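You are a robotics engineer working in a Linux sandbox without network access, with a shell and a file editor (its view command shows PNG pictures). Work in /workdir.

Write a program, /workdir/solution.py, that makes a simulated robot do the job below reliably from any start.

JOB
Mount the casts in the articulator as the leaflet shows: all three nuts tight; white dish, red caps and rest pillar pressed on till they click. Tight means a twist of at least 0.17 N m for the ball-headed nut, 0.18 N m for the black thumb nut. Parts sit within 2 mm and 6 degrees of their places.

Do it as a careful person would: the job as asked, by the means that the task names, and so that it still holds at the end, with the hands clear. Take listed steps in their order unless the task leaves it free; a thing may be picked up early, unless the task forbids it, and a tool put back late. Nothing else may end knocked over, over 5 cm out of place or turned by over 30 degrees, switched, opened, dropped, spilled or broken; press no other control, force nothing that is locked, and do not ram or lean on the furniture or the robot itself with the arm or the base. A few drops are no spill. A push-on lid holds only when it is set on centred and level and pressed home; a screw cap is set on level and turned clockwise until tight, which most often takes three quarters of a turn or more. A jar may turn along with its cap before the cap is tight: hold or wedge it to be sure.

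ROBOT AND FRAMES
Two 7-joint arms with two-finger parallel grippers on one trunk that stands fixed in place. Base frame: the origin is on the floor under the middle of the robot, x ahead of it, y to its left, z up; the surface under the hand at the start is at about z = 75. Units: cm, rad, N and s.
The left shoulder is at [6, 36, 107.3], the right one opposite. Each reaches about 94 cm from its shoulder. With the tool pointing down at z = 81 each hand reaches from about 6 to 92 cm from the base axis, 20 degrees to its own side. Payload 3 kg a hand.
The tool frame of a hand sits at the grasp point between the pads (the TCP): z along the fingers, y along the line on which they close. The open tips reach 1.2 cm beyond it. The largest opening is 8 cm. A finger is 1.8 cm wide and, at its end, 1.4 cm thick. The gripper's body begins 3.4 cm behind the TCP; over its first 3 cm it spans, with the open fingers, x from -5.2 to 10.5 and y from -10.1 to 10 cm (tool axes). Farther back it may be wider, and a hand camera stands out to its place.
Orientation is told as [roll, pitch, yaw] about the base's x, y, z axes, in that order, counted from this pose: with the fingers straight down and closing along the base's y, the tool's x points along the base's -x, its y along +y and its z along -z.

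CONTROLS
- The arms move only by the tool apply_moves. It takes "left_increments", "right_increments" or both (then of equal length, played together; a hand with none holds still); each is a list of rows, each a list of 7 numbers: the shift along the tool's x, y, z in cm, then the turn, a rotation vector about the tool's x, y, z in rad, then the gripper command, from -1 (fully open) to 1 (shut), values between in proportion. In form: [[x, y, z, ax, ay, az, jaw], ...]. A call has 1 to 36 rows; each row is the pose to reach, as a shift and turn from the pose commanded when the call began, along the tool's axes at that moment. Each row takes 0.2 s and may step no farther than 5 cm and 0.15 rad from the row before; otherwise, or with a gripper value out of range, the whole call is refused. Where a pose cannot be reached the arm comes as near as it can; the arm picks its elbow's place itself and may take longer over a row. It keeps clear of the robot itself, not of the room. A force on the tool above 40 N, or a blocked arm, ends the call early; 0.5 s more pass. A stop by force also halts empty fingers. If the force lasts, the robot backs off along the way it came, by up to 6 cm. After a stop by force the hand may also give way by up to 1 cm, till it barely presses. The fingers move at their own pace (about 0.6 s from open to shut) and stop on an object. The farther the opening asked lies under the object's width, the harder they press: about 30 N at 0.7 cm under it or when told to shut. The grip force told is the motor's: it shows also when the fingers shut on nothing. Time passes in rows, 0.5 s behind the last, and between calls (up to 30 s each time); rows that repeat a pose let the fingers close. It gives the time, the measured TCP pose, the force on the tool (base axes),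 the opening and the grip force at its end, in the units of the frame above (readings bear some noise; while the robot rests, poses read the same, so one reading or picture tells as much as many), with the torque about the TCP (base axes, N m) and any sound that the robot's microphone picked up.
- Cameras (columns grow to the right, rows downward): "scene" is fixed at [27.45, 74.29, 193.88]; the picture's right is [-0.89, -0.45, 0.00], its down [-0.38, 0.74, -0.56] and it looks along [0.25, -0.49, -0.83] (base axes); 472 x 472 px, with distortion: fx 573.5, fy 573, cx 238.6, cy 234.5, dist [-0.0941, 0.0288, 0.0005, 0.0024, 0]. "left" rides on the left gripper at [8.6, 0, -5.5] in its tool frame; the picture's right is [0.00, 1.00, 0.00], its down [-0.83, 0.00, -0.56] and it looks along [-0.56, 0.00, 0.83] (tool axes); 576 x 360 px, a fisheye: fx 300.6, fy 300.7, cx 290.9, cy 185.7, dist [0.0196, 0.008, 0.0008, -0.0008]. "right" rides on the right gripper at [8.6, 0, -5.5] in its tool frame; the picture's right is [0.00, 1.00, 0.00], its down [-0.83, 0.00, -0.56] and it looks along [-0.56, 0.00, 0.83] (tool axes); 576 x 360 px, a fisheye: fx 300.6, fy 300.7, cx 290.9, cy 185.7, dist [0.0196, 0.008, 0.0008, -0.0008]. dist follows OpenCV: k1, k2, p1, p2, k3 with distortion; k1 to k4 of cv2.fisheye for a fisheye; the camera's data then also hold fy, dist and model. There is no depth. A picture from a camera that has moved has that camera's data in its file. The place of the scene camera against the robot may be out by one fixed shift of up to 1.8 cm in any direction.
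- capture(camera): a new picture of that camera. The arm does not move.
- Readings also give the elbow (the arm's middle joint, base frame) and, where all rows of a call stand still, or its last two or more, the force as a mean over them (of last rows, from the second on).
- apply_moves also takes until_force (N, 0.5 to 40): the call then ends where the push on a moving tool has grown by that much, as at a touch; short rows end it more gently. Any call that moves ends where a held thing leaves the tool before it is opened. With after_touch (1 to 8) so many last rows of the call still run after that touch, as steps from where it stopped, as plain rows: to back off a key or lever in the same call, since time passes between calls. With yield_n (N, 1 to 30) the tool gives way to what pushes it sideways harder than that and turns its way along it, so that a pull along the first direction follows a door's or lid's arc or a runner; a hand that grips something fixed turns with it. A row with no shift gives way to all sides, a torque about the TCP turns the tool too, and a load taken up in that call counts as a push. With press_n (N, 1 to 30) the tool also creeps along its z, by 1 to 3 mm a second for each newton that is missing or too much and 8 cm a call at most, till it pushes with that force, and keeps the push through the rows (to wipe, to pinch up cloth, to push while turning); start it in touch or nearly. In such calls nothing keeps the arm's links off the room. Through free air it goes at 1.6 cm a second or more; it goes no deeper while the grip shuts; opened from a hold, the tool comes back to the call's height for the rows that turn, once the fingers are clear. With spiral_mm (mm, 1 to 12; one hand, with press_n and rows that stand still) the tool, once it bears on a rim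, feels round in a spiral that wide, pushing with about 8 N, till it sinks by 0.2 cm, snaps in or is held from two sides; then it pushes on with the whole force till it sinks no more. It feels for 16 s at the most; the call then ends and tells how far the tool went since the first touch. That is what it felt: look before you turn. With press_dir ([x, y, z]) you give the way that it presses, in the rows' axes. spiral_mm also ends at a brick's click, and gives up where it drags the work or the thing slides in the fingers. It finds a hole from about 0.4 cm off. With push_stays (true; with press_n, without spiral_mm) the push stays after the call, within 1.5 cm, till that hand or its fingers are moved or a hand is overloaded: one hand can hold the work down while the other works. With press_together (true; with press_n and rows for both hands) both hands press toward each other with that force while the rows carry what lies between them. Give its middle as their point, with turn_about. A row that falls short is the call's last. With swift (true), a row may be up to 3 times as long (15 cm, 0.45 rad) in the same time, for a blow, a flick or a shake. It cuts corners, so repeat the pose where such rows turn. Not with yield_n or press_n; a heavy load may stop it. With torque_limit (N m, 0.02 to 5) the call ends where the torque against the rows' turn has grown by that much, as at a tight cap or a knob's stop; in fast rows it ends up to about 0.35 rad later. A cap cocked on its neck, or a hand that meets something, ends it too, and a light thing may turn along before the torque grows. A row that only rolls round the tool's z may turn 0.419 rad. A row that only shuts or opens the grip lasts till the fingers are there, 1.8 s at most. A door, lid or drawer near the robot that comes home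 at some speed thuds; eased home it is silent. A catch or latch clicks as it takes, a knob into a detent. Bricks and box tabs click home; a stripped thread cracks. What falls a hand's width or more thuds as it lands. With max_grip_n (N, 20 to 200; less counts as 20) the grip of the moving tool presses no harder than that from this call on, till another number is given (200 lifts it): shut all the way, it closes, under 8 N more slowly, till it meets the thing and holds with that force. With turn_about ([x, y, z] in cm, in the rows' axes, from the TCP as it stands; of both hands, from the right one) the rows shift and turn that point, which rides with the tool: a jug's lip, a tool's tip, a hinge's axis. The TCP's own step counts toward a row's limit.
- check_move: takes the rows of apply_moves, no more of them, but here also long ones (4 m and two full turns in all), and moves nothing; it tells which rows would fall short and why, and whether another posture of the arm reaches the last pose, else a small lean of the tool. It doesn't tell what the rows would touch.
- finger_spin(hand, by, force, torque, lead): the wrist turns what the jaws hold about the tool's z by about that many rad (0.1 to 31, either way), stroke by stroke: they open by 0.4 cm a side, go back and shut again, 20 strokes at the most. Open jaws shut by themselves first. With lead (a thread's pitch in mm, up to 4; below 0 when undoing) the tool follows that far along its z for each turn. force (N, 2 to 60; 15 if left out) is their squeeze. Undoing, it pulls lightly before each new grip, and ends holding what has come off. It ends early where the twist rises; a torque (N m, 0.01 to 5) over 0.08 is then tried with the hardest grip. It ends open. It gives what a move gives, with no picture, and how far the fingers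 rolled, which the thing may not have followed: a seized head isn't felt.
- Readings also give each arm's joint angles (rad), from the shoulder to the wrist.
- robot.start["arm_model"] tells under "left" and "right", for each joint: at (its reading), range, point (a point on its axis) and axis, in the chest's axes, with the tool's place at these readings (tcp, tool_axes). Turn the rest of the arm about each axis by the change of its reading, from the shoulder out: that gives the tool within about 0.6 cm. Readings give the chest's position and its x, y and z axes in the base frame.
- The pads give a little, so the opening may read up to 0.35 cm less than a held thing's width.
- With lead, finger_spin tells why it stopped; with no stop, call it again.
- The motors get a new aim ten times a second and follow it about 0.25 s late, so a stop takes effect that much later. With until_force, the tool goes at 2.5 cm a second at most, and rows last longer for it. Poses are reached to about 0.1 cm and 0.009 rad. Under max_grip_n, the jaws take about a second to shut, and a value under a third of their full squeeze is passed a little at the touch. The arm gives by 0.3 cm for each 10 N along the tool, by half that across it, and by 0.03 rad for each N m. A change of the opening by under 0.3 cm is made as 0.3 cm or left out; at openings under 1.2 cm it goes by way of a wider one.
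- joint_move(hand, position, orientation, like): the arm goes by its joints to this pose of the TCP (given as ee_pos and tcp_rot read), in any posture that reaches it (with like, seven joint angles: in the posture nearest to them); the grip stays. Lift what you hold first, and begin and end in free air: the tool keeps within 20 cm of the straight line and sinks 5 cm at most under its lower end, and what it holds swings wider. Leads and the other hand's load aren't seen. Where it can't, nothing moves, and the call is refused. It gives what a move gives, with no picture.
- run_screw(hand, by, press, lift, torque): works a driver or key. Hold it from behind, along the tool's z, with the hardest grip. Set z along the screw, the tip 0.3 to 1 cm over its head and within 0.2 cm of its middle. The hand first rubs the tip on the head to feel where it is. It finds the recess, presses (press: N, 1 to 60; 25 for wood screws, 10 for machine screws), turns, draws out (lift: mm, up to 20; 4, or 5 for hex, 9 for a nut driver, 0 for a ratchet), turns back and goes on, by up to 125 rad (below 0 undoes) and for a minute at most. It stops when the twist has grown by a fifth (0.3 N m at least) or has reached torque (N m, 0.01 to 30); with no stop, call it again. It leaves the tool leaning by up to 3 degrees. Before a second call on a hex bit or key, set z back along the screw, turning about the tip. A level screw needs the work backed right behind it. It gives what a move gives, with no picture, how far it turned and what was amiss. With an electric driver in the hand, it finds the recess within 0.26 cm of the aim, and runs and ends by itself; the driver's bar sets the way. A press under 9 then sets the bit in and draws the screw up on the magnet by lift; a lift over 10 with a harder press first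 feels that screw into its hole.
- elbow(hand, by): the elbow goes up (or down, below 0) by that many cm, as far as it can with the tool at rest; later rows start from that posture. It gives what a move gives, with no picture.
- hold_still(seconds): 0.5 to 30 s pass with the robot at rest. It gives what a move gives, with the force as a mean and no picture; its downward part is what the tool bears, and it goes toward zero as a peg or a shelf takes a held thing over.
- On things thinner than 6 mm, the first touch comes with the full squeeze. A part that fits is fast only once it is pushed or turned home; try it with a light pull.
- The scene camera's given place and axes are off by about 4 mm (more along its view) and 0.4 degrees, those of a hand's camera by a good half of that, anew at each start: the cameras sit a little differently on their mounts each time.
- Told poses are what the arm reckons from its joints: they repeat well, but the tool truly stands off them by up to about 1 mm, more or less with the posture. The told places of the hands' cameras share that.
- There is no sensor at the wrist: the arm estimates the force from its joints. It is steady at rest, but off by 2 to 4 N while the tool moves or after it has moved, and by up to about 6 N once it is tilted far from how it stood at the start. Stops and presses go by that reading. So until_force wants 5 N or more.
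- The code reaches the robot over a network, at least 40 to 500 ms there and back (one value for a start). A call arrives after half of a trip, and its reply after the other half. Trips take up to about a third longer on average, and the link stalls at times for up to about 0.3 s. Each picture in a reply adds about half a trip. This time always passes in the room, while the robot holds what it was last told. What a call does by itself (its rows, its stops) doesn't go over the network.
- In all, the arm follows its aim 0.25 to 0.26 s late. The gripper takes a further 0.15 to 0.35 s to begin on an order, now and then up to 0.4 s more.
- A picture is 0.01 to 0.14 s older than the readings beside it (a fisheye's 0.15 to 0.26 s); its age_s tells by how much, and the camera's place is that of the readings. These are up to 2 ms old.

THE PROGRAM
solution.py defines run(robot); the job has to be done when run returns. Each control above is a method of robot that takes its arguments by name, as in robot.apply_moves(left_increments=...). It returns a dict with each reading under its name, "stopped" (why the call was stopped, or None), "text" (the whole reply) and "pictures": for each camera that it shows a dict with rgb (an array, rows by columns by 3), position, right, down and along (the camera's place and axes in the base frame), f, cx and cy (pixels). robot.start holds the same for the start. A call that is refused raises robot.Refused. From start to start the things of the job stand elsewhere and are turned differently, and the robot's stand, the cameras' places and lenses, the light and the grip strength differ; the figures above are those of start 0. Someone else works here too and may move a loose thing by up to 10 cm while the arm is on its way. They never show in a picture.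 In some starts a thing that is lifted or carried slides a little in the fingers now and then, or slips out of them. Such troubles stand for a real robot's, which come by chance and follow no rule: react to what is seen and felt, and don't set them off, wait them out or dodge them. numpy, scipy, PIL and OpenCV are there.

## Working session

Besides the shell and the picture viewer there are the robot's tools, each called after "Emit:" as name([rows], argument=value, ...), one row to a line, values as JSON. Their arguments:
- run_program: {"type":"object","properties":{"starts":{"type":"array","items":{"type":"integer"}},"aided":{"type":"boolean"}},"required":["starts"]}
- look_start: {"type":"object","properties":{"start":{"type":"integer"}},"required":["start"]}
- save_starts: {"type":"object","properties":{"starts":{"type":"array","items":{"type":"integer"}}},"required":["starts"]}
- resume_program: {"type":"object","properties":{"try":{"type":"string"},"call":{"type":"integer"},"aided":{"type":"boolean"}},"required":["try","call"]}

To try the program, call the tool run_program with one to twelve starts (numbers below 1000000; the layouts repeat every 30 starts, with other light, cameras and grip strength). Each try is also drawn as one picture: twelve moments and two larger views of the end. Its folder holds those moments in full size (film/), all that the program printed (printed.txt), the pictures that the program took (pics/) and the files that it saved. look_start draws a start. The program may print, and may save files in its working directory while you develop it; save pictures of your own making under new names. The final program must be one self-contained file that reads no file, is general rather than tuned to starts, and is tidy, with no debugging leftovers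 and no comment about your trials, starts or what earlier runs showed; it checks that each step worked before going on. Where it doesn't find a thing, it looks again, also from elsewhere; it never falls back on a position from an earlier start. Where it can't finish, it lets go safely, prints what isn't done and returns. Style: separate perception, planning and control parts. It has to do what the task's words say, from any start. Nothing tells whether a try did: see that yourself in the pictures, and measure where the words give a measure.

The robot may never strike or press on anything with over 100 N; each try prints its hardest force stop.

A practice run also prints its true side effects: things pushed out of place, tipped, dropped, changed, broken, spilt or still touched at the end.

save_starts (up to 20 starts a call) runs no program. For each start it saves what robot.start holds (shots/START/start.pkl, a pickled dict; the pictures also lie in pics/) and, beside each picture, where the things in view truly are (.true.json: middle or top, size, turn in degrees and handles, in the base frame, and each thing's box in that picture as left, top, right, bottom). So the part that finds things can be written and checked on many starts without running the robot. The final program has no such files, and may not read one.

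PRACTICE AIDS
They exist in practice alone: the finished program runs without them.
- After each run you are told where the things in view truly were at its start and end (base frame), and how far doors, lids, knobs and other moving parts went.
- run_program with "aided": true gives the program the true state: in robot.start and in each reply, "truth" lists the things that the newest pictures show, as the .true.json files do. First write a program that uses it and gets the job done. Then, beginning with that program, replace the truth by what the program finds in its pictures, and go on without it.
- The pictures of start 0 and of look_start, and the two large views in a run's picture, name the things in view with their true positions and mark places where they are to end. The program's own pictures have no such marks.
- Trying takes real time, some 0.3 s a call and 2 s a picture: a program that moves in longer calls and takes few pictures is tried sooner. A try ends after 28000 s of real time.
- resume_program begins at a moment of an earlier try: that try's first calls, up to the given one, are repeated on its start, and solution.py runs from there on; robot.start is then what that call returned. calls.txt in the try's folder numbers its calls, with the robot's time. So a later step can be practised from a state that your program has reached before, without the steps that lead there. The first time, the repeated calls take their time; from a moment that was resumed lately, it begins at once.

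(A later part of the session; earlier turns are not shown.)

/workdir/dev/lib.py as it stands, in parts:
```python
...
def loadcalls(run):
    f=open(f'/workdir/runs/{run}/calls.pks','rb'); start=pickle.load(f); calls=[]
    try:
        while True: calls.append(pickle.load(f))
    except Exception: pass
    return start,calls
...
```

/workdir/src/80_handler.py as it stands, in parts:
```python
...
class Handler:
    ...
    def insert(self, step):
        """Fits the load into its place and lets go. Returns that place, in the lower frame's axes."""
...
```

```bash
cd /workdir; cat src/80_handler.py src/90_job.py
```

```text
# =============================================================================
# Control: handling the parts
# =============================================================================

@dataclass
class Load:
    """A part in the fingers."""
    part: Part
    move: Move
    hold: np.ndarray        # its pose in the tool's axes
    origin: np.ndarray      # the tool's pose when it was taken

    @property
    def pose(self):
        return self.move.arm.pose @ self.hold

    @property
    def body(self):
        return self.part.kind.shape, self.hold


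class Handler:
    """Picks parts up, sets them down and fits them into the articulator."""

    SEATED = 0.27           # how far over its place a part may stop and count as seated
    THREAD_PITCH = 0.125

    def __init__(self, lookout):
        self.lookout, self.scene, self.load = lookout, lookout.scene, None

    def pick(self, part, move, pictures):
        arm, kind = move.arm, part.kind
        clearance = apply(part.pose, kind.shape.corners)[:, 2].max() + 2.6 - (part.pose @ move.grasp)[2, 3]
        arm.aim_jaws(move.opening)
        arm.travel(raised(part.pose @ move.grasp, clearance), obstacles_of(self.scene))
        self.lookout.recheck(arm, part, pictures)
        tool = part.pose @ move.grasp
        arm.hover(raised(tool, clearance - 0.7))
        if arm.lower(tool, step=0.5, force=10) and gap_between(arm.pose, tool)[0] > 0.35:
            arm.go([raised(tool, clearance)])
            raise Setback(f'the fingers met something over the {kind.name}')
        arm.set_jaws(0.0, max_grip_n=kind.squeeze)
        if abs(arm.opening - move.width) > 0.45:
            arm.set_jaws(move.opening)
            arm.go([raised(tool, clearance)])
            raise Setback(f'the fingers did not close right on the {kind.name}')
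        hold = inverse(arm.pose) @ part.pose
        hold[1, 3] -= apply(hold, move.grasp[:3, 3])[1]
        self.load = Load(part, move, hold, arm.pose)
        arm.go([shifted(arm.pose, UP * (3.6 if part.in_holder else 1.5))], step=1.0)

    def carry(self, tool):
        self.load.move.arm.travel(tool, obstacles_of(self.scene, self.load.part), self.load.body)

    def let_go(self, rise=True):
        """Opens the fingers, and takes them up clear of the part."""
        load, arm = self.load, self.load.move.arm
        load.part.pose = load.pose
        arm.set_jaws(min(8.0, load.move.width + RELEASE_SPARE))
        self.load = None
        if rise:
            top = apply(load.part.pose, load.part.kind.shape.corners)[:, 2].max()
            arm.go([raised(arm.pose, top + 4.5 - arm.pose[2, 3])], step=2.0, rest=1)

    def set_down(self, tool, settled):
        """Lowers the load, at this pose of the tool, till it stands."""
        part, arm = self.load.part, self.load.move.arm
        self.carry(shifted(tool, UP * (3.8 if part.in_holder else 1.5)))
        arm.lower(shifted(tool, -0.8 * UP), step=0.3, force=7)
        self.let_go()
        part.pose = settled

    def put_back(self):
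        self.set_down(self.load.origin, self.load.origin @ self.load.hold)

    def tool_for(self, step, turned, lift=0.0):
        """The tool's pose that holds the load this far over its place."""
        return shifted(self.scene.frame.pose @ self.scene.place_of(step) @ turned @ inverse(self.load.hold), UP * lift)

    def height_over(self, step):
        return apply(inverse(self.scene.frame.pose), self.load.pose[:3, 3])[2] - step.place[2]

    def sight(self, step, turned):
        """Brings the load over its place, and measures both the load and the place on the way down."""
        load, arm, seen = self.load, self.load.move.arm, []
        high = max(step.entry + 4, TABLE_Z + 11 - self.tool_for(step, turned)[2, 3])
        lifts, gripped = [high, step.entry + 0.9], load.hold
        for _ in range(5):
            lift = lifts.pop(0)
            if seen:
                arm.go([self.tool_for(step, turned, lift)], step=2.0, rest=1)
            else:
                self.carry(self.tool_for(step, turned, lift))
            picture, before = arm.picture(), self.scene.frame.pose
            fit = fit_held(step.kind, gripped, picture)
            load.hold = inverse(picture.tool) @ fit.pose
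            if gap_between(load.hold, gripped)[0] > 0.25:
                gripped = load.hold
            seen.append(picture.masked(step.kind.shape, fit.pose))
            if not self.lookout.track(seen, self.scene.seat_of(step)):
                lifts, seen = [high + 10, high, step.entry + 0.9], []
            elif gap_between(before, self.scene.frame.pose)[0] > 1.0:
                lifts, seen = [high, step.entry + 0.9], []
            elif not lifts:
                return
        raise Setback('the articulator is not where it was')

    def insert(self, step):
        """Fits the load into its place and lets go. Returns that place, in the lower frame's axes."""
        load, arm = self.load, self.load.move.arm
        turned = squared(inverse(self.scene.frame.pose) @ load.move.target, 0.0)
        turned[:3, 3] = 0
        for shift in (0.0, 0.0, 0.15, -0.15):
            self.sight(step, turned)
            if step.twist and tilt_of(load.hold @ pose_at([0, 0, 0], DOWN)) > 5 * DEG:
                raise Setback(f'the {step.kind.name} sits askew in the fingers')
            goal = shifted(self.tool_for(step, turned), shift * unit(arm.pose[:3, 0] * [1, 1, 0]))
            arm.hover(shifted(goal, UP * (step.entry + 0.3)))
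            arm.sounds.clear()
            arm.lower(shifted(goal, -0.4 * UP), step=0.2 if step.entry < 3 else 0.35)
            if self.start_thread(step) if step.twist else self.feel_home(step):
                break
            arm.go([shifted(arm.pose, UP * (step.entry + 1.5 - self.height_over(step)))], step=1.0)
        else:
            raise Setback(f'the {step.kind.name} did not go into its place')
        if step.clicks:
            self.press_home(step)
        place = self.scene.place_of(step) @ turned
        self.let_go(rise=not step.twist)
        return place

    def feel_home(self, step):
        """Works a load that has stopped short down into its seat. Returns whether it is there."""
        arm, limit = self.load.move.arm, self.SEATED + 0.1 * step.clicks
        for _ in range(3):
            height = self.height_over(step)
            if height > limit:
                arm.press(10, [arm.aim] * 3, spiral_mm=3)
            if self.height_over(step) > height - 0.15:
                break
        return self.height_over(step) <= limit

    def press_home(self, step):
        arm = self.load.move.arm
        for force in (20, 28, 34):
            if any('snap' in sound or 'click' in sound for sound in arm.sounds):
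                return
            arm.press(force)

    def start_thread(self, step):
        """Turns the nut under a light push. Returns whether the thread has drawn it down."""
        arm, axis = self.load.move.arm, self.load.pose[:3, 3]
        if abs(self.height_over(step) - step.entry) > 0.3:
            return False
        arm.press(7, [arm.aim] * 3)
        height = self.height_over(step)
        angles = np.linspace(0, FIRST_TURN, 26)[1:]
        arm.press(7, [turned_about(arm.aim, about_z(-angle), axis) for angle in [*angles, FIRST_TURN]], torque_limit=0.3)
        return height - self.height_over(step) > 0.4 * self.THREAD_PITCH * FIRST_TURN / (2 * np.pi)

    def screw_down(self, arm, step, place):
        """Spins a nut that is started on its thread till it is tight."""
        centre = (self.scene.frame.pose @ place)[:3, 3] + 1.65 * UP
        yaw = yaw_of(arm.pose[:3, :3] @ DOWN.T) + FIRST_TURN / 2
        for _ in range(6):
            arm.go([tool_pose(centre, yaw)], rest=1)
            reply = arm.call('finger_spin', hand=arm.name, by=4 * np.pi, force=20, torque=step.twist, lead=10 * self.THREAD_PITCH)
            arm.aim_jaws(arm.opening)
            if reply['stopped']:
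                break
        arm.go([raised(arm.pose, 5.5)], step=2.0, rest=1)
        return 'torque' in (reply['stopped'] or '')


# =============================================================================
# The job
# =============================================================================

class Job:
    """Goes through the leaflet, and tries again where a step goes wrong."""

    ATTEMPTS = 7

    def __init__(self, robot):
        self.refused = robot.Refused
        self.arms = [Arm(robot, 'left'), Arm(robot, 'right')]
        self.lookout = Lookout(self.arms)
        self.scene = self.handler = None
        self.shunned = []

    def persist(self, action, *arguments):
        """Carries the action out, starting it afresh after each setback."""
        self.shunned = []
        for _ in range(self.ATTEMPTS):
            try:
                return action(*arguments)
            except (Setback, self.refused) as setback:
                reason = str(setback)
                print(f'Trying again: {reason}.')
                self.free_hands()
        raise Failure(reason)

    def free_hands(self):
        """Puts back what is still held. A part that has slipped out is next looked for under the hand."""
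        load = self.handler and self.handler.load
        if not load:
            return
        arm, part = load.move.arm, load.part
        try:
            if arm.opening > load.move.width - 0.6:
                return self.handler.put_back()
        except (Setback, self.refused):
            pass
        place = apply(load.pose, part.kind.shape.middle)
        rest = part.kind.rests[-1 if part.kind.slender else 0]
        part.pose, self.handler.load = pose_at([*place[:2], self.scene.desk.level(place)]) @ rest, None
        arm.set_jaws(min(8.0, load.move.width + RELEASE_SPARE))
        arm.follow([raised(arm.pose, 3.0)])

    def take(self, part, plan, clearing=True):
        """Looks at the part and picks it up for the move that `plan` asks of a planner. Returns that move."""
        if part.rating < TRUSTED:
            self.lookout.search(part)
        move = plan(Planner(self.arms, self.scene, part, self.shunned))
        for _ in range(2):
            arm = move.arm if move else self.arms[int(part.middle[1] < 0)]
            pictures = self.lookout.inspect(arm, part, part.pose @ move.grasp if move else arm.pose)
            move = plan(Planner([arm], self.scene, part, self.shunned)) or plan(Planner(self.arms, self.scene, part, self.shunned))
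            if move and move.arm is arm:
                self.shunned.append((arm.name, (part.pose @ move.grasp)[:3, :3]))
                self.handler.pick(part, move, pictures)
                self.shunned.pop()
                return move
        blocker = part_that_blocks(self.arms, self.scene, part, plan) if clearing else None
        if blocker:
            self.move_aside(blocker, clearing=False)
        raise Setback(f'the hands had no room to move the {part.kind.name}')

    def move_aside(self, part, clearing=True):
        move = self.take(part, Planner.stopover, clearing)
        self.handler.set_down(move.target @ move.grasp, move.settled)

    def move_frame(self):
        frame, site = self.scene.frame, self.scene.site
        move = self.take(frame, lambda planner: planner.direct(site))
        self.handler.set_down(move.target @ move.grasp, site)

    def set_up(self):
        """Step 1: the lower frame stands where both arms reach it, with room around it."""
        scene = self.scene
        if scene.frame.rating < TRUSTED:
            self.lookout.search(scene.frame)
        scene.site = choose_site(self.arms, scene)
        for _ in scene.loose:
            part = part_in_the_way(self.arms, scene)
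            if part is None:
                break
            self.move_aside(part)
        if scene.site is not scene.frame.pose:
            self.move_frame()
        for arm in sorted(self.arms, key=lambda arm: arm.parked):
            self.lookout.calibrate(arm)

    def mount(self, step):
        scene, handler = self.scene, self.handler
        parts = [part for part in scene.loose if part.kind is step.kind]
        part = min(parts, key=lambda part: (part.rating < TRUSTED, np.linalg.norm(part.middle - scene.frame.middle)))
        for stops in range(6):
            scene.site = scene.frame.pose
            move = self.take(part, lambda planner: planner.toward(scene.frame.pose @ scene.place_of(step), step.twist > 0, stops))
            if move.settled is None:
                break
            handler.set_down(move.target @ move.grasp, move.settled)
        else:
            raise Setback(f'the {step.kind.name} could not be turned upright')
        place = handler.insert(step)
        tight = not step.twist or handler.screw_down(move.arm, step, place)
        scene.loose.remove(part)
        fit = self.lookout.measure_mounted(move.arm, step.kind, place)
        if not (tight and sits_right(step.kind, fit, place)):
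            part.pose = scene.frame.pose @ fit.pose
            scene.loose.append(part)
            raise Setback(f'the {step.kind.name} does not sit right')
        scene.mounted.append(Part(step.kind, squared(blend(place, fit.pose, 0.5), step.place[2])))

    def start(self):
        self.lookout.survey()
        self.scene, self.handler = self.lookout.scene, Handler(self.lookout)

    def work(self):
        self.persist(self.start)
        self.persist(self.set_up)
        for step in LEAFLET:
            self.persist(self.mount, step)

    def withdraw(self):
        self.free_hands()
        for arm in self.arms:
            try:
                arm.park(self.scene and obstacles_of(self.scene))
            except (Setback, self.refused) as setback:
                print(f'The {arm.name} arm is not parked: {setback}.')


def run(robot):
    job = Job(robot)
    try:
        job.work()
        print('The casts are mounted.')
    except Failure as failure:
        left = LEAFLET[len(job.scene.mounted) if job.scene else 0:]
        print(f'Stopped: {failure}. Not mounted: {", ".join(step.kind.name for step in left)}.')
    finally:
        job.withdraw()
```

```bash
cd /workdir; cat dev/hooks.py dev/recorder.py dev/build.sh dev/lg.sh dev/lib.py
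```

```text
# ---- development hooks: logging and checkpoints
import os, functools
KINDS = {k.name: k for k in [LOWER] + [s.kind for s in LEAFLET]}
TRUE = {'ball-headed nut':NUT,'black thumb nut':THUMB_NUT,'blue mounted cast':BLUE_CAST,'blue mounting plate':BLUE_PLATE,'cross brace':BRACE,'incisal pin':PIN,'lower articulator frame':LOWER,'orange mounting plate':ORANGE_PLATE,'red joint cap':CAP,'red wax bite':WAX,'square post':POST,'upper articulator frame':UPPER,'white incisal dish':DISH,'yellow mounted cast':YELLOW_CAST}
JOB = None
def ps(p): return f'[{p[0,3]:.2f} {p[1,3]:.2f} {p[2,3]:.2f} y{yaw_of(p)/DEG:.1f} t{tilt_of(p)/DEG:.1f}]'
def dp(a, b): return f'{np.round(a[:3,3]-b[:3,3],2).tolist()} {np.round(turn_of(a[:3,:3]@b[:3,:3].T)/DEG,1).tolist()}'
def after(owner, name):
    def deco(note):
        old = owner[name] if isinstance(owner, dict) else getattr(owner, name)
        @functools.wraps(old)
        def new(*a, **k):
            t = time.time(); r = old(*a, **k); note(r, time.time() - t, *a, **k); return r
        owner.__setitem__(name, new) if isinstance(owner, dict) else setattr(owner, name, new)
    return deco
def truth_near(kind, point, r=3):
    for _, _, reply in JOB.arms[0].robot.calls[::-1]:
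        if reply.get('truth'):
            return [(t['centre'], t['yaw'], t['tilt']) for t in reply['truth'] if TRUE.get(t['name'], PILLAR) is kind and np.linalg.norm(np.subtract(t['centre'], point)) < r]
    return ''
def held():
    h = JOB.handler
    return ps(inverse(h.scene.frame.pose) @ h.load.pose) if h and h.load else ''
G = globals()
@after(G, 'find_scene')
def _(r, t, pictures): log('scene', f'{t:.0f}s', r and (round(r.desk.front), round(r.desk.right)), r and ' | '.join(f'{p.kind.name[:8]} {p.rating:.2f} {p.middle[0]:.0f},{p.middle[1]:.0f}' + (f' t{tilt_of(p.pose)/DEG:.0f}' if tilt_of(p.pose) > .1 else '') for p in r.others()))
@after(G, 'choose_site')
def _(r, t, arms, scene): log('site', f'{t:.0f}s', ps(scene.frame.pose), '->', ps(r))
@after(G, 'part_in_the_way')
def _(r, t, arms, scene): log('in the way', f'{t:.0f}s', r and r.kind.name)
@after(Finder, 'find')
def _(r, t, self, kind, expected=None, thorough=False):
    if JOB and JOB.scene: log('  find', kind.name, f'{t:.1f}s', r and f'{r.rating:.2f} {ps(r.pose)} mid {r.middle.round(2).tolist()}', r and expected is not None and np.linalg.norm(r.middle - apply(expected, kind.shape.middle)), r and truth_near(kind, r.middle))
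def _plan(r, t, self, *a, **k):
    if r is None: return log('  plan none', f'{t:.1f}s')
    a, b = self.part.pose @ r.grasp, r.target @ r.grasp
    log('  plan', f'{t:.1f}s', r.arm.name, 'direct' if r.settled is None else f'stop {ps(r.target)}->{ps(r.settled)}', 'open', float(r.opening), 'at', r.grasp[:3, 3], 'lean', np.arccos(-a[2, 2]) / DEG, np.arccos(-b[2, 2]) / DEG, 'yaw', yaw_of(a[:3, :3] @ DOWN.T) / DEG, yaw_of(b[:3, :3] @ DOWN.T) / DEG)
after(Planner, 'direct')(_plan); after(Planner, 'stopover')(_plan)
@after(Lookout, 'recheck')
def _(r, t, self, arm, part, pictures): log('  recheck', part.rating, part.middle, ps(part.pose))
@after(Handler, 'pick')
def _(r, t, self, part, move, pictures): log('  picked', move.arm.opening, move.arm._reading('finger_force'), 'hold-plan', dp(self.load.hold, inverse(move.grasp)))
@after(G, 'fit_held')
def _(r, t, kind, hold, picture):
    new = inverse(picture.tool) @ r.pose; m = pose_at(kind.shape.middle); log('  held', f'{r.score:.2f} g{r.growth*100:.1f}', dp(new @ m, hold @ m), truth_near(kind, (r.pose @ m)[:3, 3]), (r.pose @ m)[:3, 3])
@after(G, 'fit_articulator')
def _(r, t, scene, pictures, guess):
    if guess is scene.frame.pose: log('  frame', f'{r.score:.2f} seen {r.seen:.2f}', dp(r.pose, guess), ps(r.pose))
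@after(G, 'fit_seat')
def _(r, t, scene, seat, pictures): log('  seat', f'{r.score:.2f} n{r.count}', ps(inverse(scene.frame.pose) @ r.pose))
@after(G, 'fit_mounted')
def _(r, t, scene, kind, place, pictures):
    tr = truth_near(kind, apply(scene.frame.pose @ r.pose, kind.shape.middle)); log('  mounted', f'{r.score:.2f} n{r.count} g{r.growth*100:.1f}', ps(r.pose), 'meant', ps(place), [(apply(inverse(scene.frame.pose), c).round(2).tolist(), y, ti) for c, y, ti in tr])
@after(Arm, 'hover')
def _(r, t, self, goal): log('  hover', dp(self.pose, goal), self.force)
@after(Arm, 'lower')
def _(r, t, self, goal, **k): log('  lower', r, dp(self.pose, goal), held(), self.force)
@after(Arm, 'press')
def _(r, t, self, force, poses=None, **k): log('  press', force, list(k), r, held(), f'{self.pose[2,3]:.2f}', self.force, self._reading('moment'), [l for l in self.reply['text'].split('\n') if not l.startswith(('left', 'right', 'chest', 't:', 'truth', 'stopped'))])
@after(Arm, 'call')
def _(r, t, self, control, **k):
    if control != 'apply_moves': log('  ' + control, r['stopped'], r.get('fingers rolled'), ps(inverse(JOB.scene.frame.pose) @ self.pose @ pose_at([0, 0, 0], DOWN)) if JOB.scene else '', self.opening, self.force)
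    elif r['stopped'] and not {'until_force', 'press_n'} & set(k): log('  STOP', r['stopped'], ps(self.pose))
    if r.get('heard'): log('  HEARD', r['heard'])
@after(Lookout, 'calibrate')
def _(r, t, self, arm): log('calibrated', arm.name, arm.camera.mount_error[:3, 3], turn_of(arm.camera.mount_error) / DEG)
_free = Job.free_hands
def free_hands(self):
    e = __import__('sys').exc_info()[1]; log('!! SETBACK' if e else 'end', repr(e)); _free(self)
Job.free_hands = free_hands
def freeze(job):
    pp = lambda L: [(p.kind.name, p.pose, p.rating) for p in L]; s = job.scene; d = s.desk
    return dict(start={**job.arms[0].robot.start}, cams=[(a.camera.mount_error, a.camera.table_tone, a.jaw, a.parked) for a in job.arms], desk=(d.front, d.right, d.left, d.mats, d.leaflet, d.rough), frame=s.frame.pose, loose=pp(s.loose), mounted=pp(s.mounted), holders=s.holders, count=Recorder.count)
def thaw(S):
    pp = lambda L: [Part(KINDS[n], p, r) for n, p, r in L]
    return Scene(Desk(*S['desk']), Part(LOWER, S['frame'], .5), pp(S['loose']), pp(S['mounted']), S['holders'], S['frame'])
OPT = dict(l.split(None, 1) for l in open('/workdir/dev/options.txt').read().splitlines() if l.strip())
def work(self):
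    global JOB; JOB = self
    if 'resume' in OPT:
        S = RESUMED; Recorder.count = S['count']; self.scene = self.lookout.scene = thaw(S); self.handler = Handler(self.lookout)
        for a, c in zip(self.arms, S['cams']): a.call('hold_still', seconds=.5); a.camera.mount_error, a.camera.table_tone, a.jaw, a.parked = c
    else:
        self.persist(self.start); self.persist(self.set_up)
    exec(OPT.get('exec', ''), globals())
    while len(self.scene.mounted) < int(OPT.get('stop', 17)):
        n = len(self.scene.mounted); pickle.dump(freeze(self), open(f'state{n}.pkl', 'wb')); log(f'== {n}', LEAFLET[n].kind.name, 't', self.arms[0].robot.now)
        if str(n) in OPT.get('skip', '').split(): self.scene.mounted.append(Part(LEAFLET[n].kind, pose_at(LEAFLET[n].place))); continue
        self.persist(self.mount, LEAFLET[n])
    pickle.dump(freeze(self), open(f'state{len(self.scene.mounted)}.pkl', 'wb')); log('== finished', 't', self.arms[0].robot.now)
Job.work = work
_run = run
def run(robot):
    global RESUMED
    RESUMED = pickle.load(open(OPT['resume'], 'rb')) if 'resume' in OPT else None
    _run(Recorder(robot, RESUMED and RESUMED['start']))


import pickle, time
_log = open('log.txt', 'a')
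_t0 = time.time()
def log(*a):
    print(f'[{Recorder.count} {time.time() - _t0:.0f}s]', *[np.round(x, 2).tolist() if isinstance(x, (np.ndarray, np.floating)) else round(x, 2) if isinstance(x, float) else x for x in a], file=_log, flush=True)

class Recorder:
    """Development only: keeps every call and reply."""
    count = 0
    def __init__(self, robot, start=None):
        self._robot, self.start, self.Refused, self.calls, self.now = robot, start or robot.start, robot.Refused, [], 0
        self._file = open('calls.pks', 'wb'); pickle.dump(self.start, self._file)
    def __getattr__(self, name):
        if name.startswith('__'): raise AttributeError(name)
        def call(**kw):
            r = getattr(self._robot, name)(**kw)
            Recorder.count += 1; self.now = r.get('t', self.now)
            self.calls = self.calls[-30:] + [(name, kw, r)]
            pickle.dump((Recorder.count, name, kw, r), self._file); self._file.flush()
            return r
        return call
#!/bin/bash
# build.sh [dev files...]: concatenates src/*.py and the given dev files into solution.py
cd /workdir; cat src/*.py "$@" > solution.py; python3 -m py_compile solution.py && wc -l solution.py
#!/bin/bash
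# lg.sh run from to [grep -E pattern to drop]
awk -v a=$2 -v b=$3 '{n=substr($1,2)+0; if(n>=a&&n<=b) print}' runs/$1/log.txt | grep -Ev "${4:-^$}" | sed -E "s/^\[([0-9]+) [0-9]+s\] +/\1 /; s/; the commanded pose is now the measured one//; s/'hardest press[^']*',? ?//; s/'stops so far[^']*',? ?//; s/, /,/g; s/\.0([],) ])/\1/g; s/stopped in row/row/; s/ \((left|right) hand\)//" | cut -c1-${W:-170}
"""loads the source parts into one namespace for offline work"""
import glob, pickle, sys
for _f in sorted(glob.glob('/workdir/src/*.py')): exec(compile(open(_f).read(), _f, 'exec'), globals())
def gam(im, g=0.7): return np.clip(255 * (np.clip(im, 0, 255) / 255.) ** g, 0, 255).astype(np.uint8)
def oldpics(run, err=None):
    out = []; cams = {n: Camera(np.eye(4) if err is None else err[n]) for n in ('left', 'right')}
    for p in pickle.load(open(f'/workdir/runs/{run}/log.pkl', 'rb')):
        q = Picture(p, pose_at(p['tcp'], p['R']), p['width'], cams[p['hand']]); q.tag, q.hand, q.truth = p['tag'], p['hand'], p['truth']; out.append(q)
    return out
def overlay(pic, items, n=400, half=None, blockers=(), centre=None, mask=False):
    """crop around the first item with the models' edge points; items: [(shape, pose)]"""
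    if centre is None: centre = apply(items[0][1], items[0][0].middle)
    half = half or items[0][0].radius * 1.15
    c = pic.project(centre); h = half * 300 / np.linalg.norm(centre - pic.eye); s = n / (2 * h)
    M = np.array([[s, 0, n / 2 - s * c[0]], [0, s, n / 2 - s * c[1]]])
    src = pic.rgb * (0.7 + 0.3 * pic.clear[..., None]) if mask else pic.rgb
    im = np.ascontiguousarray(gam(cv2.warpAffine(src, M, (n, n), flags=cv2.INTER_CUBIC))[..., ::-1])
    for k, (shape, pose) in enumerate(items):
        e = EdgeSearch(shape, pose, pic, 3, list(blockers) + items[:k] + items[k + 1:])
        if not e.count: continue
        q = e.match(pose, 1.8)[2]
        for uv, w in zip(e.pixels * s + M[:, 2], q):
            cv2.circle(im, tuple(int(v) for v in np.round(uv * 8)), 9, (0, 255, 0) if w > 0.35 else (255, 0, 255), -1, cv2.LINE_AA, 3)
    return np.ascontiguousarray(im[::-1, ::-1])
def label(im, text): cv2.putText(im, str(text), (3, 14), 0, .45, (0, 0, 0), 3); cv2.putText(im, str(text), (3, 14), 0, .45, (0, 255, 255), 1); return im
def sheet(ims, cols, path='/workdir/view/a.png'):
    ims = list(ims)
    while len(ims) % cols: ims.append(np.zeros_like(ims[0]))
    cv2.imwrite(path, np.vstack([np.hstack(ims[i:i + cols]) for i in range(0, len(ims), cols)]))
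def plane_view(pic, pose, z, half, res, step=1):
    import cam
    n = int(2 * half / res); X, Y = np.meshgrid((np.arange(n) + .5) * res - half, half - (np.arange(n) + .5) * res)
    im = pic.sample(pic.rgb, pic.project(apply(pose, np.stack([X, Y, 0 * X + z], -1))))
    return cam.grid(np.ascontiguousarray(gam(im)[..., ::-1]), -half, -half, res, step, True)
def side_view(pic, pose, half, res, zc):
    import cam
    d = apply(inverse(pose), pic.eye); ex = unit(np.cross(UP, d * [1, 1, 0]))
    n = int(2 * half / res); X, Y = np.meshgrid((np.arange(n) + .5) * res - half, zc + half - (np.arange(n) + .5) * res)
    im = pic.sample(pic.rgb, pic.project(apply(pose, X[..., None] * ex + Y[..., None] * UP)))
    return cam.grid(np.ascontiguousarray(gam(im)[..., ::-1]), -half, -zc - half, res, .5, True)
def refine_dims(build, dims, sets, free=None, rounds=7, verbose=True, sig=0.15):
    """sets: list of dict(pose, pics, prior[, blockers]); refines dims and poses together"""
    free = list(dims) if free is None else free; d0 = dict(dims); dims = dict(dims); anchors = [s['pose'].copy() for s in sets]
    for it in range(rounds):
        spread = [4, 3, 2, 1.5, 1.2, 1, 1, 1, 1, 1][it]; shape = build(**dims); alts = [build(**{**dims, k: dims[k] + 1e-4}) for k in free]
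        n = len(free); N = np.zeros((n + 6 * len(sets),) * 2); b = np.zeros(len(N)); N[:n, :n] = np.eye(n) / sig ** 2; b[:n] = -np.array([dims[k] - d0[k] for k in free]) / sig ** 2; sc = []
        for j, s in enumerate(sets):
            pose = s['pose']; pivot = apply(pose, shape.middle); sl = slice(n + 6 * j, n + 6 * j + 6); N[sl, sl] += s['prior']
            b[sl] -= s['prior'] @ np.concatenate([pose[:3, 3] - anchors[j][:3, 3], turn_of(pose[:3, :3] @ anchors[j][:3, :3].T)])
            for pic in s['pics']:
                e = EdgeSearch(shape, pose, pic, 6, s.get('blockers', ()), limit=5000)
                if not e.count: continue
                P, miss, q = e.match(pose, spread); eye = apply(inverse(pose), pic.eye); J = np.zeros((e.count, len(N))); base = shape.edges_from(eye)[0]
                for k, a in enumerate(alts):
                    pts = a.edges_from(eye)[0]
                    if len(pts) == len(base): J[:, k] = (((pts - base)[e.index] / 1e-4) @ pose[:3, :3].T * e.gradient).sum(1)
                J[:, sl] = np.hstack([e.gradient, np.cross(P - pivot, e.gradient)]); W = J * (q / (0.6 * spread) ** 2)[:, None]; N += W.T @ J; b += W.T @ miss; sc.append(q.mean())
        x = np.linalg.solve(N, b)
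        for k, v in zip(free, x): dims[k] += v
        for j, s in enumerate(sets):
            st = x[n + 6 * j:n + 6 * j + 6]; s['pose'] = shifted(turned_about(s['pose'], turn(st[3:]), apply(s['pose'], shape.middle)), st[:3])
    if verbose: print(build.__name__, {k: round(float(v), 3) for k, v in dims.items()}, np.round(np.mean(sc), 2))
    return dims
def reply_pose(r, n): return pose_at(r[n + '_ee_pos'], Rotation.from_euler('xyz', r[n + '_tcp_rot']).as_matrix() @ DOWN)
def runpics(run, err=None):
    start, calls = pickle.load(open(f'/workdir/runs/{run}/calls.pkl', 'rb')); out = []; last = start; cams = {n: Camera(np.eye(4) if err is None else err[n]) for n in ('left', 'right')}
    for k, (name, kw, r) in enumerate(calls):
        if 'left_ee_pos' in r: last = r
        if name == 'capture' and kw['camera'] != 'scene':
            n = kw['camera']; q = Picture(r['pictures'][n], reply_pose(last, n), last[n + '_gripper_width'], cams[n]); q.hand, q.truth, q.call = n, r.get('truth'), k + 1; out.append(q)
    return start, out
def alltruth(pics):
    out = []
    for p in pics:
        for t in p.truth or []:
            if not any(o['name'] == t['name'] and np.linalg.norm(np.subtract(o['centre'], t['centre'])) < 1 for o in out): out.append(t)
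    return out
NAMES={'ball-headed nut':NUT,'black thumb nut':THUMB_NUT,'blue mounted cast':BLUE_CAST,'blue mounting plate':BLUE_PLATE,'cross brace':BRACE,'incisal pin':PIN,'lower articulator frame':LOWER,'orange mounting plate':ORANGE_PLATE,'red joint cap':CAP,'red wax bite':WAX,'square post':POST,'upper articulator frame':UPPER,'white incisal dish':DISH,'yellow mounted cast':YELLOW_CAST}
def tkind(t): return NAMES.get(t['name'],PILLAR)
def tpose(t):
    k=tkind(t); R=about_z(t['yaw']*DEG); m=k.shape.middle*[0,1,0] if k is not WAX else np.zeros(3)
    return pose_at(np.array([*t['centre'][:2],t['foot_top_z'][0]])-R@m,R)
def shotpics(s):
    import truth
    st=pickle.load(open(f'/workdir/shots/{s}/start.pkl','rb')); out=[]
    for n in('left','right'):
        p=Picture(st['pictures'][n],reply_pose(st,n),8.0,Camera()); p.hand=n; out.append(p)
    return st,out,truth.truth(s)
def showcalls(run,a,b):
    st,calls=pickle.load(open(f'/workdir/runs/{run}/calls.pkl','rb'))
    for k in range(a-1,min(b,len(calls))):
        name,kw,r=calls[k]
        if name=='capture': print(k+1,'capture',kw['camera']); continue
        n='left' if 'left_increments' in kw or kw.get('hand')=='left' else 'right'; rows=kw.get(n+'_increments')
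        print(k+1,n[0],len(rows) if rows else name,np.round(rows[-1],2).tolist() if rows else '',{a:(np.round(b,2).tolist() if not isinstance(b,str) else b) for a,b in kw.items() if 'incr' not in a},'->',r[n+'_ee_pos'],r[n+'_tcp_rot'],r[n+'_force'],r[n+'_gripper_width'],(r['stopped'] or '')[:60])
def loadcalls(run):
    f=open(f'/workdir/runs/{run}/calls.pks','rb'); start=pickle.load(f); calls=[]
    try:
        while True: calls.append(pickle.load(f))
    except Exception: pass
    return start,calls
class FakeRobot:
    def __init__(s,start): s.start=start
def ps(p): return f'[{p[0,3]:.2f} {p[1,3]:.2f} {p[2,3]:.2f} y{yaw_of(p)/DEG:.1f} t{tilt_of(p)/DEG:.1f}]'
KINDS={k.name:k for k in [LOWER]+[s.kind for s in LEAFLET]}
def freeze_scene(s):
    pp=lambda L:[(p.kind.name,p.pose,p.rating) for p in L]; d=s.desk
    return dict(desk=(d.front,d.right,d.left,d.mats,d.leaflet,d.rough),frame=s.frame.pose,loose=pp(s.loose),mounted=pp(s.mounted),holders=s.holders)
def thaw(S):
    pp=lambda L:[Part(KINDS[n],p,r) for n,p,r in L]
    return Scene(Desk(*S['desk']),Part(LOWER,S['frame'],.5),pp(S['loose']),pp(S['mounted']),S['holders'],S['frame'])
def calllist(run,a,b,joints=False):
    st,calls=loadcalls(run)
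    for k,name,kw,r in calls:
        if not a<=k<=b or name=='capture': continue
        n='left' if 'left_increments' in kw or kw.get('hand')=='left' else 'right'; rows=kw.get(n+'_increments')
        print(k,n[0],len(rows) if rows else name,f"t{r['t']:.0f}",np.round(r[n+'_ee_pos'],1).tolist(),np.round(np.array(r[n+'_tcp_rot'])/DEG).astype(int).tolist(),*([np.round(r[n+'_joint angles'],1).tolist(),np.round(r[n+'_elbow']).astype(int).tolist()] if joints else [r[n+'_force'],r[n+'_gripper_width']]),(r['stopped'] or '')[11:60])
def jointsel(run,n):
    st,calls=loadcalls(run); return [(k,r) for k,name,kw,r in calls if n+'_increments' in kw or kw.get('hand')==n]
def pics(run,calibrated=True):
    """{call number: Picture} of a recorded run, with the cameras as last saved"""
    st,calls=loadcalls(run); cams={n:Camera() for n in('left','right')}; out={}; last=st
    S=sorted(glob.glob(f'/workdir/runs/{run}/state*.pkl'))
    if S and calibrated:
        for n,c in zip(cams,pickle.load(open(S[0],'rb'))['cams']): cams[n].mount_error,cams[n].table_tone=c[:2]
    for k,name,kw,r in calls:
        if 'left_ee_pos' in r: last=r
        if name=='capture':
            n=kw['camera']; q=Picture(r['pictures'][n],reply_pose(last,n),last[n+'_gripper_width'],cams[n]); q.hand,q.truth,q.call=n,r.get('truth'),k; out[k]=q
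    return out
def state(run,n): return thaw(pickle.load(open(f'/workdir/runs/{run}/state{n}.pkl','rb')))
def crop(pic,centre,half,n=300): return overlay(pic,[],n,half,centre=np.array(centre,float))
```

```bash
cd /workdir; for r in 22 24 1 26; do echo "--- $r"; grep -E "finger_spin|^\[[0-9]+ [0-9]+s\] == (4|5|6|13|14|15)|HEARD" runs/012_start$r/log.txt | sed -E 's/^\[([0-9]+) [0-9]+s\] +/\1 /' | cut -c1-230 | head -40; done
```

```text
--- 22
60 HEARD snap
132 == 4 ball-headed nut t 213.9
155 finger_spin the grip shut on nothing 5.76 [-4.08 5.53 10.97 y18.2 t0.7] 0.0 [3.1, 1.5, -0.3]
195 finger_spin None 12.57 [-4.54 5.53 10.98 y-0.3 t0.3] 3.83 [3.2, 1.6, 0.8]
197 finger_spin None 12.57 [-4.53 5.50 10.92 y-0.1 t0.5] 3.8 [1.3, 3.1, 2.0]
199 finger_spin the twist at the wrist rose to the torque asked for 7.58 [-4.58 5.54 11.14 y-21.0 t0.7] 3.8 [2.6, 1.7, -0.2]
201 == 5 ball-headed nut t 511.6
241 finger_spin None 12.57 [4.75 5.59 10.98 y154.0 t0.5] 3.8 [0.5, -0.1, 0.4]
243 finger_spin None 12.57 [4.63 5.58 10.88 y153.8 t0.7] 3.8 [-0.3, 0.0, -1.0]
245 finger_spin the twist at the wrist rose to the torque asked for 10.86 [4.63 5.60 10.85 y129.1 t0.3] 3.8 [0.1, -0.4, -0.1]
247 == 6 blue plate t 738.2
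401 == 13 thumb nut t 990.6
424 finger_spin None 12.06 [-0.00 -0.03 13.77 y-12.3 t0.8] 4.62 [2.4, -0.6, -0.5]
426 finger_spin None 12.57 [0.02 -0.04 13.78 y139.4 t0.1] 4.52 [-0.1, -1.6, 0.8]
428 finger_spin the twist at the wrist rose to the torque asked for 9.86 [-0.05 -0.06 13.99 y148.0 t0.2] 4.46 [2.2, 0.0, -0.3]
430 == 14 red cap t 1206.0
450 HEARD snap
454 == 15 red cap t 1241.4
473 HEARD snap
--- 24
59 HEARD snap
126 == 4 ball-headed nut t 230.3
165 finger_spin None 12.57 [-4.51 5.53 10.72 y136.7 t0.6] 3.83 [0.1, 0.6, 0.3]
167 finger_spin None 12.57 [-4.52 5.43 10.69 y154.7 t1.0] 3.79 [-0.6, 0.1, 0.8]
169 finger_spin the twist at the wrist rose to the torque asked for 11.54 [-4.52 5.42 10.92 y32.1 t0.4] 3.77 [-1.6, 0.5, 0.3]
171 == 5 ball-headed nut t 483.2
194 finger_spin None 8.15 [4.95 5.32 10.67 y-45.5 t0.2] 3.79 [-0.9, -0.5, -0.8]
--- 1
59 HEARD snap
126 == 4 ball-headed nut t 211.2
149 finger_spin the twist at the wrist rose to the torque asked for 4.26 [-4.65 5.66 10.66 y-59.3 t0.4] 3.78 [0.7, 0.1, -0.9]
151 == 5 ball-headed nut t 284.2
175 finger_spin None 12.57 [4.71 5.52 10.73 y139.7 t0.9] 3.81 [0.3, 0.5, 0.5]
177 finger_spin None 12.57 [4.78 5.56 10.71 y139.7 t0.3] 3.78 [0.1, 0.5, 1.1]
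179 finger_spin the twist at the wrist rose to the torque asked for 9.32 [4.65 5.64 10.85 y125.2 t0.6] 3.73 [0.2, 0.3, -0.2]
181 == 6 blue plate t 481.9
366 == 13 thumb nut t 785.1
--- 26
148 HEARD snap
215 == 4 ball-headed nut t 397.0
238 finger_spin the twist at the wrist rose to the torque asked for 0.38 [-4.59 5.64 10.60 y-21.4 t0.0] 3.82 [0.3, -0.3, -1.0]
240 == 5 ball-headed nut t 453.5
264 finger_spin None 12.57 [4.57 5.57 10.78 y138.7 t0.6] 3.9 [-1.2, -2.1, 0.0]
266 finger_spin None 12.57 [4.75 5.55 10.94 y154.7 t0.7] 3.86 [-0.5, -1.3, 0.8]
268 finger_spin None 12.57 [4.68 5.54 10.90 y34.4 t0.4] 3.82 [-1.8, -1.1, 0.8]
270 finger_spin the twist at the wrist rose to the torque asked for 9.58 [4.73 5.59 10.94 y143.7 t0.2] 3.78 [-1.9, -1.2, 0.8]
272 == 6 blue plate t 725.8
422 == 13 thumb nut t 991.4
```

```bash
cd /workdir; W=200 dev/lg.sh 012_start22 132 247 'find|plan|recheck|frame|hover' | head -70; python3 - <<'E'
import sys; sys.path.insert(0,'dev')
from lib import *
st,calls=loadcalls('012_start22')
for k,name,kw,r in calls:
    if k in(195,199): print(kw); print('\n'.join(l for l in r['text'].split('\n') if not l.startswith(('left','chest','truth')))[:900])
E
```

```text
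132 mounted 0.74 n172 g-0 [0.02 5.60 8.53 y-0.2 t0.1] meant [0.00 5.60 8.60 y0 t0] [([-0.02,5.67,9.05],-94,0)]
132 == 4 ball-headed nut t 213.9
141 lower False [-0.03,0.02,-0.04] [-0.3,-0.2,0.1]  [1,1.1,2]
145 held 0.57 g0.4 [-0.02,-0.01,-0.03] [-0,1.1,-0] [([60.2,7.8,90.6],102,0)] [60.12,7.83,90.66]
145 seat 0.70 n81 [-4.58 5.59 1.70 y89.6 t0]
147 held 0.57 g0.6 [-0.03,0.02,-0.04] [-0.2,1.1,0] [([60.3,7.7,87.5],102,1)] [60.25,7.73,87.54]
147 seat 0.69 n154 [-4.58 5.56 1.70 y89.5 t0]
150 lower True [0.1,-0,1.25] [-0.2,-0.2,0] [-4.58 5.66 10.25 y105 t0.3] [1.6,2.3,-0.4]
151 press 7 [] None [-4.55 5.64 10.25 y105.2 t0.4] 86.43 [1.5,3.8,6.1] [0.02,-0.01,-0.06] []
152 press 7 ['torque_limit'] None [-4.54 5.67 10.16 y-95.3 t0.5] 86.34 [-0.7,-0.1,8.6] [0.01,0.16,0.05] []
155 finger_spin the grip shut on nothing 5.76 [-4.08 5.53 10.97 y18.2 t0.7] 0 [3.1,1.5,-0.3]
157 mounted 0.65 n145 g1.6 [-4.51 5.66 9.81 y105 t1] meant [-4.58 5.56 9.40 y105 t0] [([-4.59,5.7,11.42],-48,0)]
161 mounted 0.63 n265 g0.5 [-4.58 5.66 9.87 y105 t1] meant [-4.58 5.56 9.40 y105 t0] [([-4.63,5.78,11.53],-48,0)]
161 !! SETBACK Setback('the ball-headed nut does not sit right')
170 lower False [0,-0.02,-0.01] [-0,-0,-0]  [3.5,1.8,2]
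174 held 0.55 g0 [0.06,0.01,0.03] [-0.3,1.6,0] [([64.2,9.3,90.6],64,4)] [64.01,9.28,90.56]
174 seat 0.13 n81 [-4.57 5.58 1.70 y89.5 t0]
176 held 0.56 g0.4 [0.05,0.01,0.02] [-0.3,1.5,0] [([64.3,9.3,87.8],64,3)] [64.16,9.3,87.74]
176 seat 0.27 n156 [-4.52 5.59 1.70 y89.8 t0]
182 lower True [0.06,-0.07,1.59] [-0.3,0.2,-0.2] [-4.50 5.60 10.59 y-135.2 t0.3] [0.5,2.9,4.5]
185 held 0.31 g0.5 [0.12,0.04,0.05] [-0.2,1.6,0] [([64.3,9.4,91.4],55,3)] [63.95,9.36,90.47]
185 seat 0.11 n81 [-4.49 5.57 1.70 y89.9 t0]
187 held 0.31 g0.9 [0.11,0.03,0.03] [-0.1,1.2,0] [([64.4,9.3,88.4],56,1)] [64.03,9.31,87.51]
187 seat 0.26 n147 [-4.48 5.64 1.70 y89.9 t0]
190 lower True [0.06,-0.01,1.26] [0.1,0,-0.2] [-4.56 5.62 10.26 y-135.2 t0.1] [2,2.3,2]
191 press 7 [] None [-4.55 5.63 10.25 y-135.3 t0.2] 86.55 [1,2.6,6] [-0.15,0.2,-0.05] []
192 press 7 ['torque_limit'] row 3: the torque grew by the amount asked [-4.58 5.55 10.01 y-145.6 t0.1] 86.31 [1,1.4,-0.8] [-0.13,0.13,0.04] []
195 finger_spin None 12.57 [-4.54 5.53 10.98 y-0.3 t0.3] 3.83 [3.2,1.6,0.8]
197 finger_spin None 12.57 [-4.53 5.50 10.92 y-0.1 t0.5] 3.8 [1.3,3.1,2]
199 finger_spin the twist at the wrist rose to the torque asked for 7.58 [-4.58 5.54 11.14 y-21 t0.7] 3.8 [2.6,1.7,-0.2]
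201 mounted 0.67 n143 g0.7 [-4.64 5.64 9.51 y-135 t0.1] meant [-4.58 5.56 9.40 y-135 t0] [([-4.6,5.76,10.87],-169,0)]
201 == 5 ball-headed nut t 511.6
211 lower False [-0.06,-0.03,-0.06] [-0.2,-0,-0.1]  [-0.7,-0.3,-1.3]
215 lower True [0.03,0.06,0.78] [-0.1,-0,-0.3] [33.01 7.92 0.12 y-145 t0.1] [1.1,-2.1,0.5]
226 lower False [-0.02,-0.04,-0.02] [-0,-0.1,-0.1]  [1.6,-0.6,0.1]
230 held 0.61 g0.8 [-0.05,0.07,-0.06] [-0,0,0] [([65.6,0.1,90.7],21,1)] [65.65,0.08,90.76]
230 seat 0.64 n97 [4.61 5.55 1.70 y89.7 t0]
232 held 0.58 g1.3 [-0.04,0.05,-0.08] [-0.1,0.3,0] [([65.8,0.3,87.5],21,1)] [65.78,0.33,87.57]
232 seat 0.66 n185 [4.60 5.53 1.70 y89.5 t0]
235 lower True [0.11,0,1.25] [0.2,-0.1,0.1] [4.61 5.64 10.25 y150.1 t0.2] [0.9,-1,-0.1]
236 press 7 [] None [4.61 5.63 10.25 y150.1 t0.2] 86.47 [0.1,-2.1,6] [-0.03,0.23,0.27] []
237 press 7 ['torque_limit'] None [4.56 5.69 10.20 y-50.5 t0.3] 86.42 [0.2,0.7,7.5] [0.08,0.07,0.25] []
241 finger_spin None 12.57 [4.75 5.59 10.98 y154 t0.5] 3.8 [0.5,-0.1,0.4]
243 finger_spin None 12.57 [4.63 5.58 10.88 y153.8 t0.7] 3.8 [-0.3,0,-1]
245 finger_spin the twist at the wrist rose to the torque asked for 10.86 [4.63 5.60 10.85 y129.1 t0.3] 3.8 [0.1,-0.4,-0.1]
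247 mounted 0.68 n143 g0.2 [4.64 5.59 9.45 y150 t0.6] meant [4.60 5.53 9.40 y150 t0] [([4.68,5.61,10.86],6,0)]
247 == 6 blue plate t 738.2
{'hand': 'left', 'by': 12.566370614359172, 'force': 20, 'torque': 0.24, 'lead': 1.25}
t: 404.3
right_ee_pos: [38.96, -35.97, 106.02]
right_tcp_rot: [-0.005, 0.246, -0.003]
right_force: [1.3, 0.4, 1.2]
right_mean force: [1.37, 0.39, 1.22]
right_moment: [0.02, 0.09, 0.21]
right_gripper_width: 7.99
right_finger_force: 0.1
right_joint angles: [0.635, -0.614, -0.571, 2.56, -0.279, 1.377, 0.284]
right_elbow: [-1.4, -46.99, 137.1]
hardest press of base, trunk or arm so far: 39 N
stops so far: 5, the hardest at 43 N
fingers rolled: 12.566
strokes: 5
{'hand': 'left', 'by': 12.566370614359172, 'force': 20, 'torque': 0.24, 'lead': 1.25}
t: 510.2
right_ee_pos: [38.96, -35.96, 106.02]
right_tcp_rot: [-0.005, 0.246, -0.003]
right_force: [1.9, -0.5, 1.3]
right_mean force: [1.85, -0.48, 1.26]
right_moment: [0.08, 0.06, 0.16]
right_gripper_width: 7.99
right_finger_force: 0.1
right_joint angles: [0.634, -0.613, -0.569, 2.56, -0.278, 1.377, 0.283]
right_elbow: [-1.4, -46.99, 137.1]
hardest press of base, trunk or arm so far: 39 N
stops so far: 5, the hardest at 43 N
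fingers rolled: 7.575
strokes: 4
stopped: the twist at the wrist rose to the torque asked for
```

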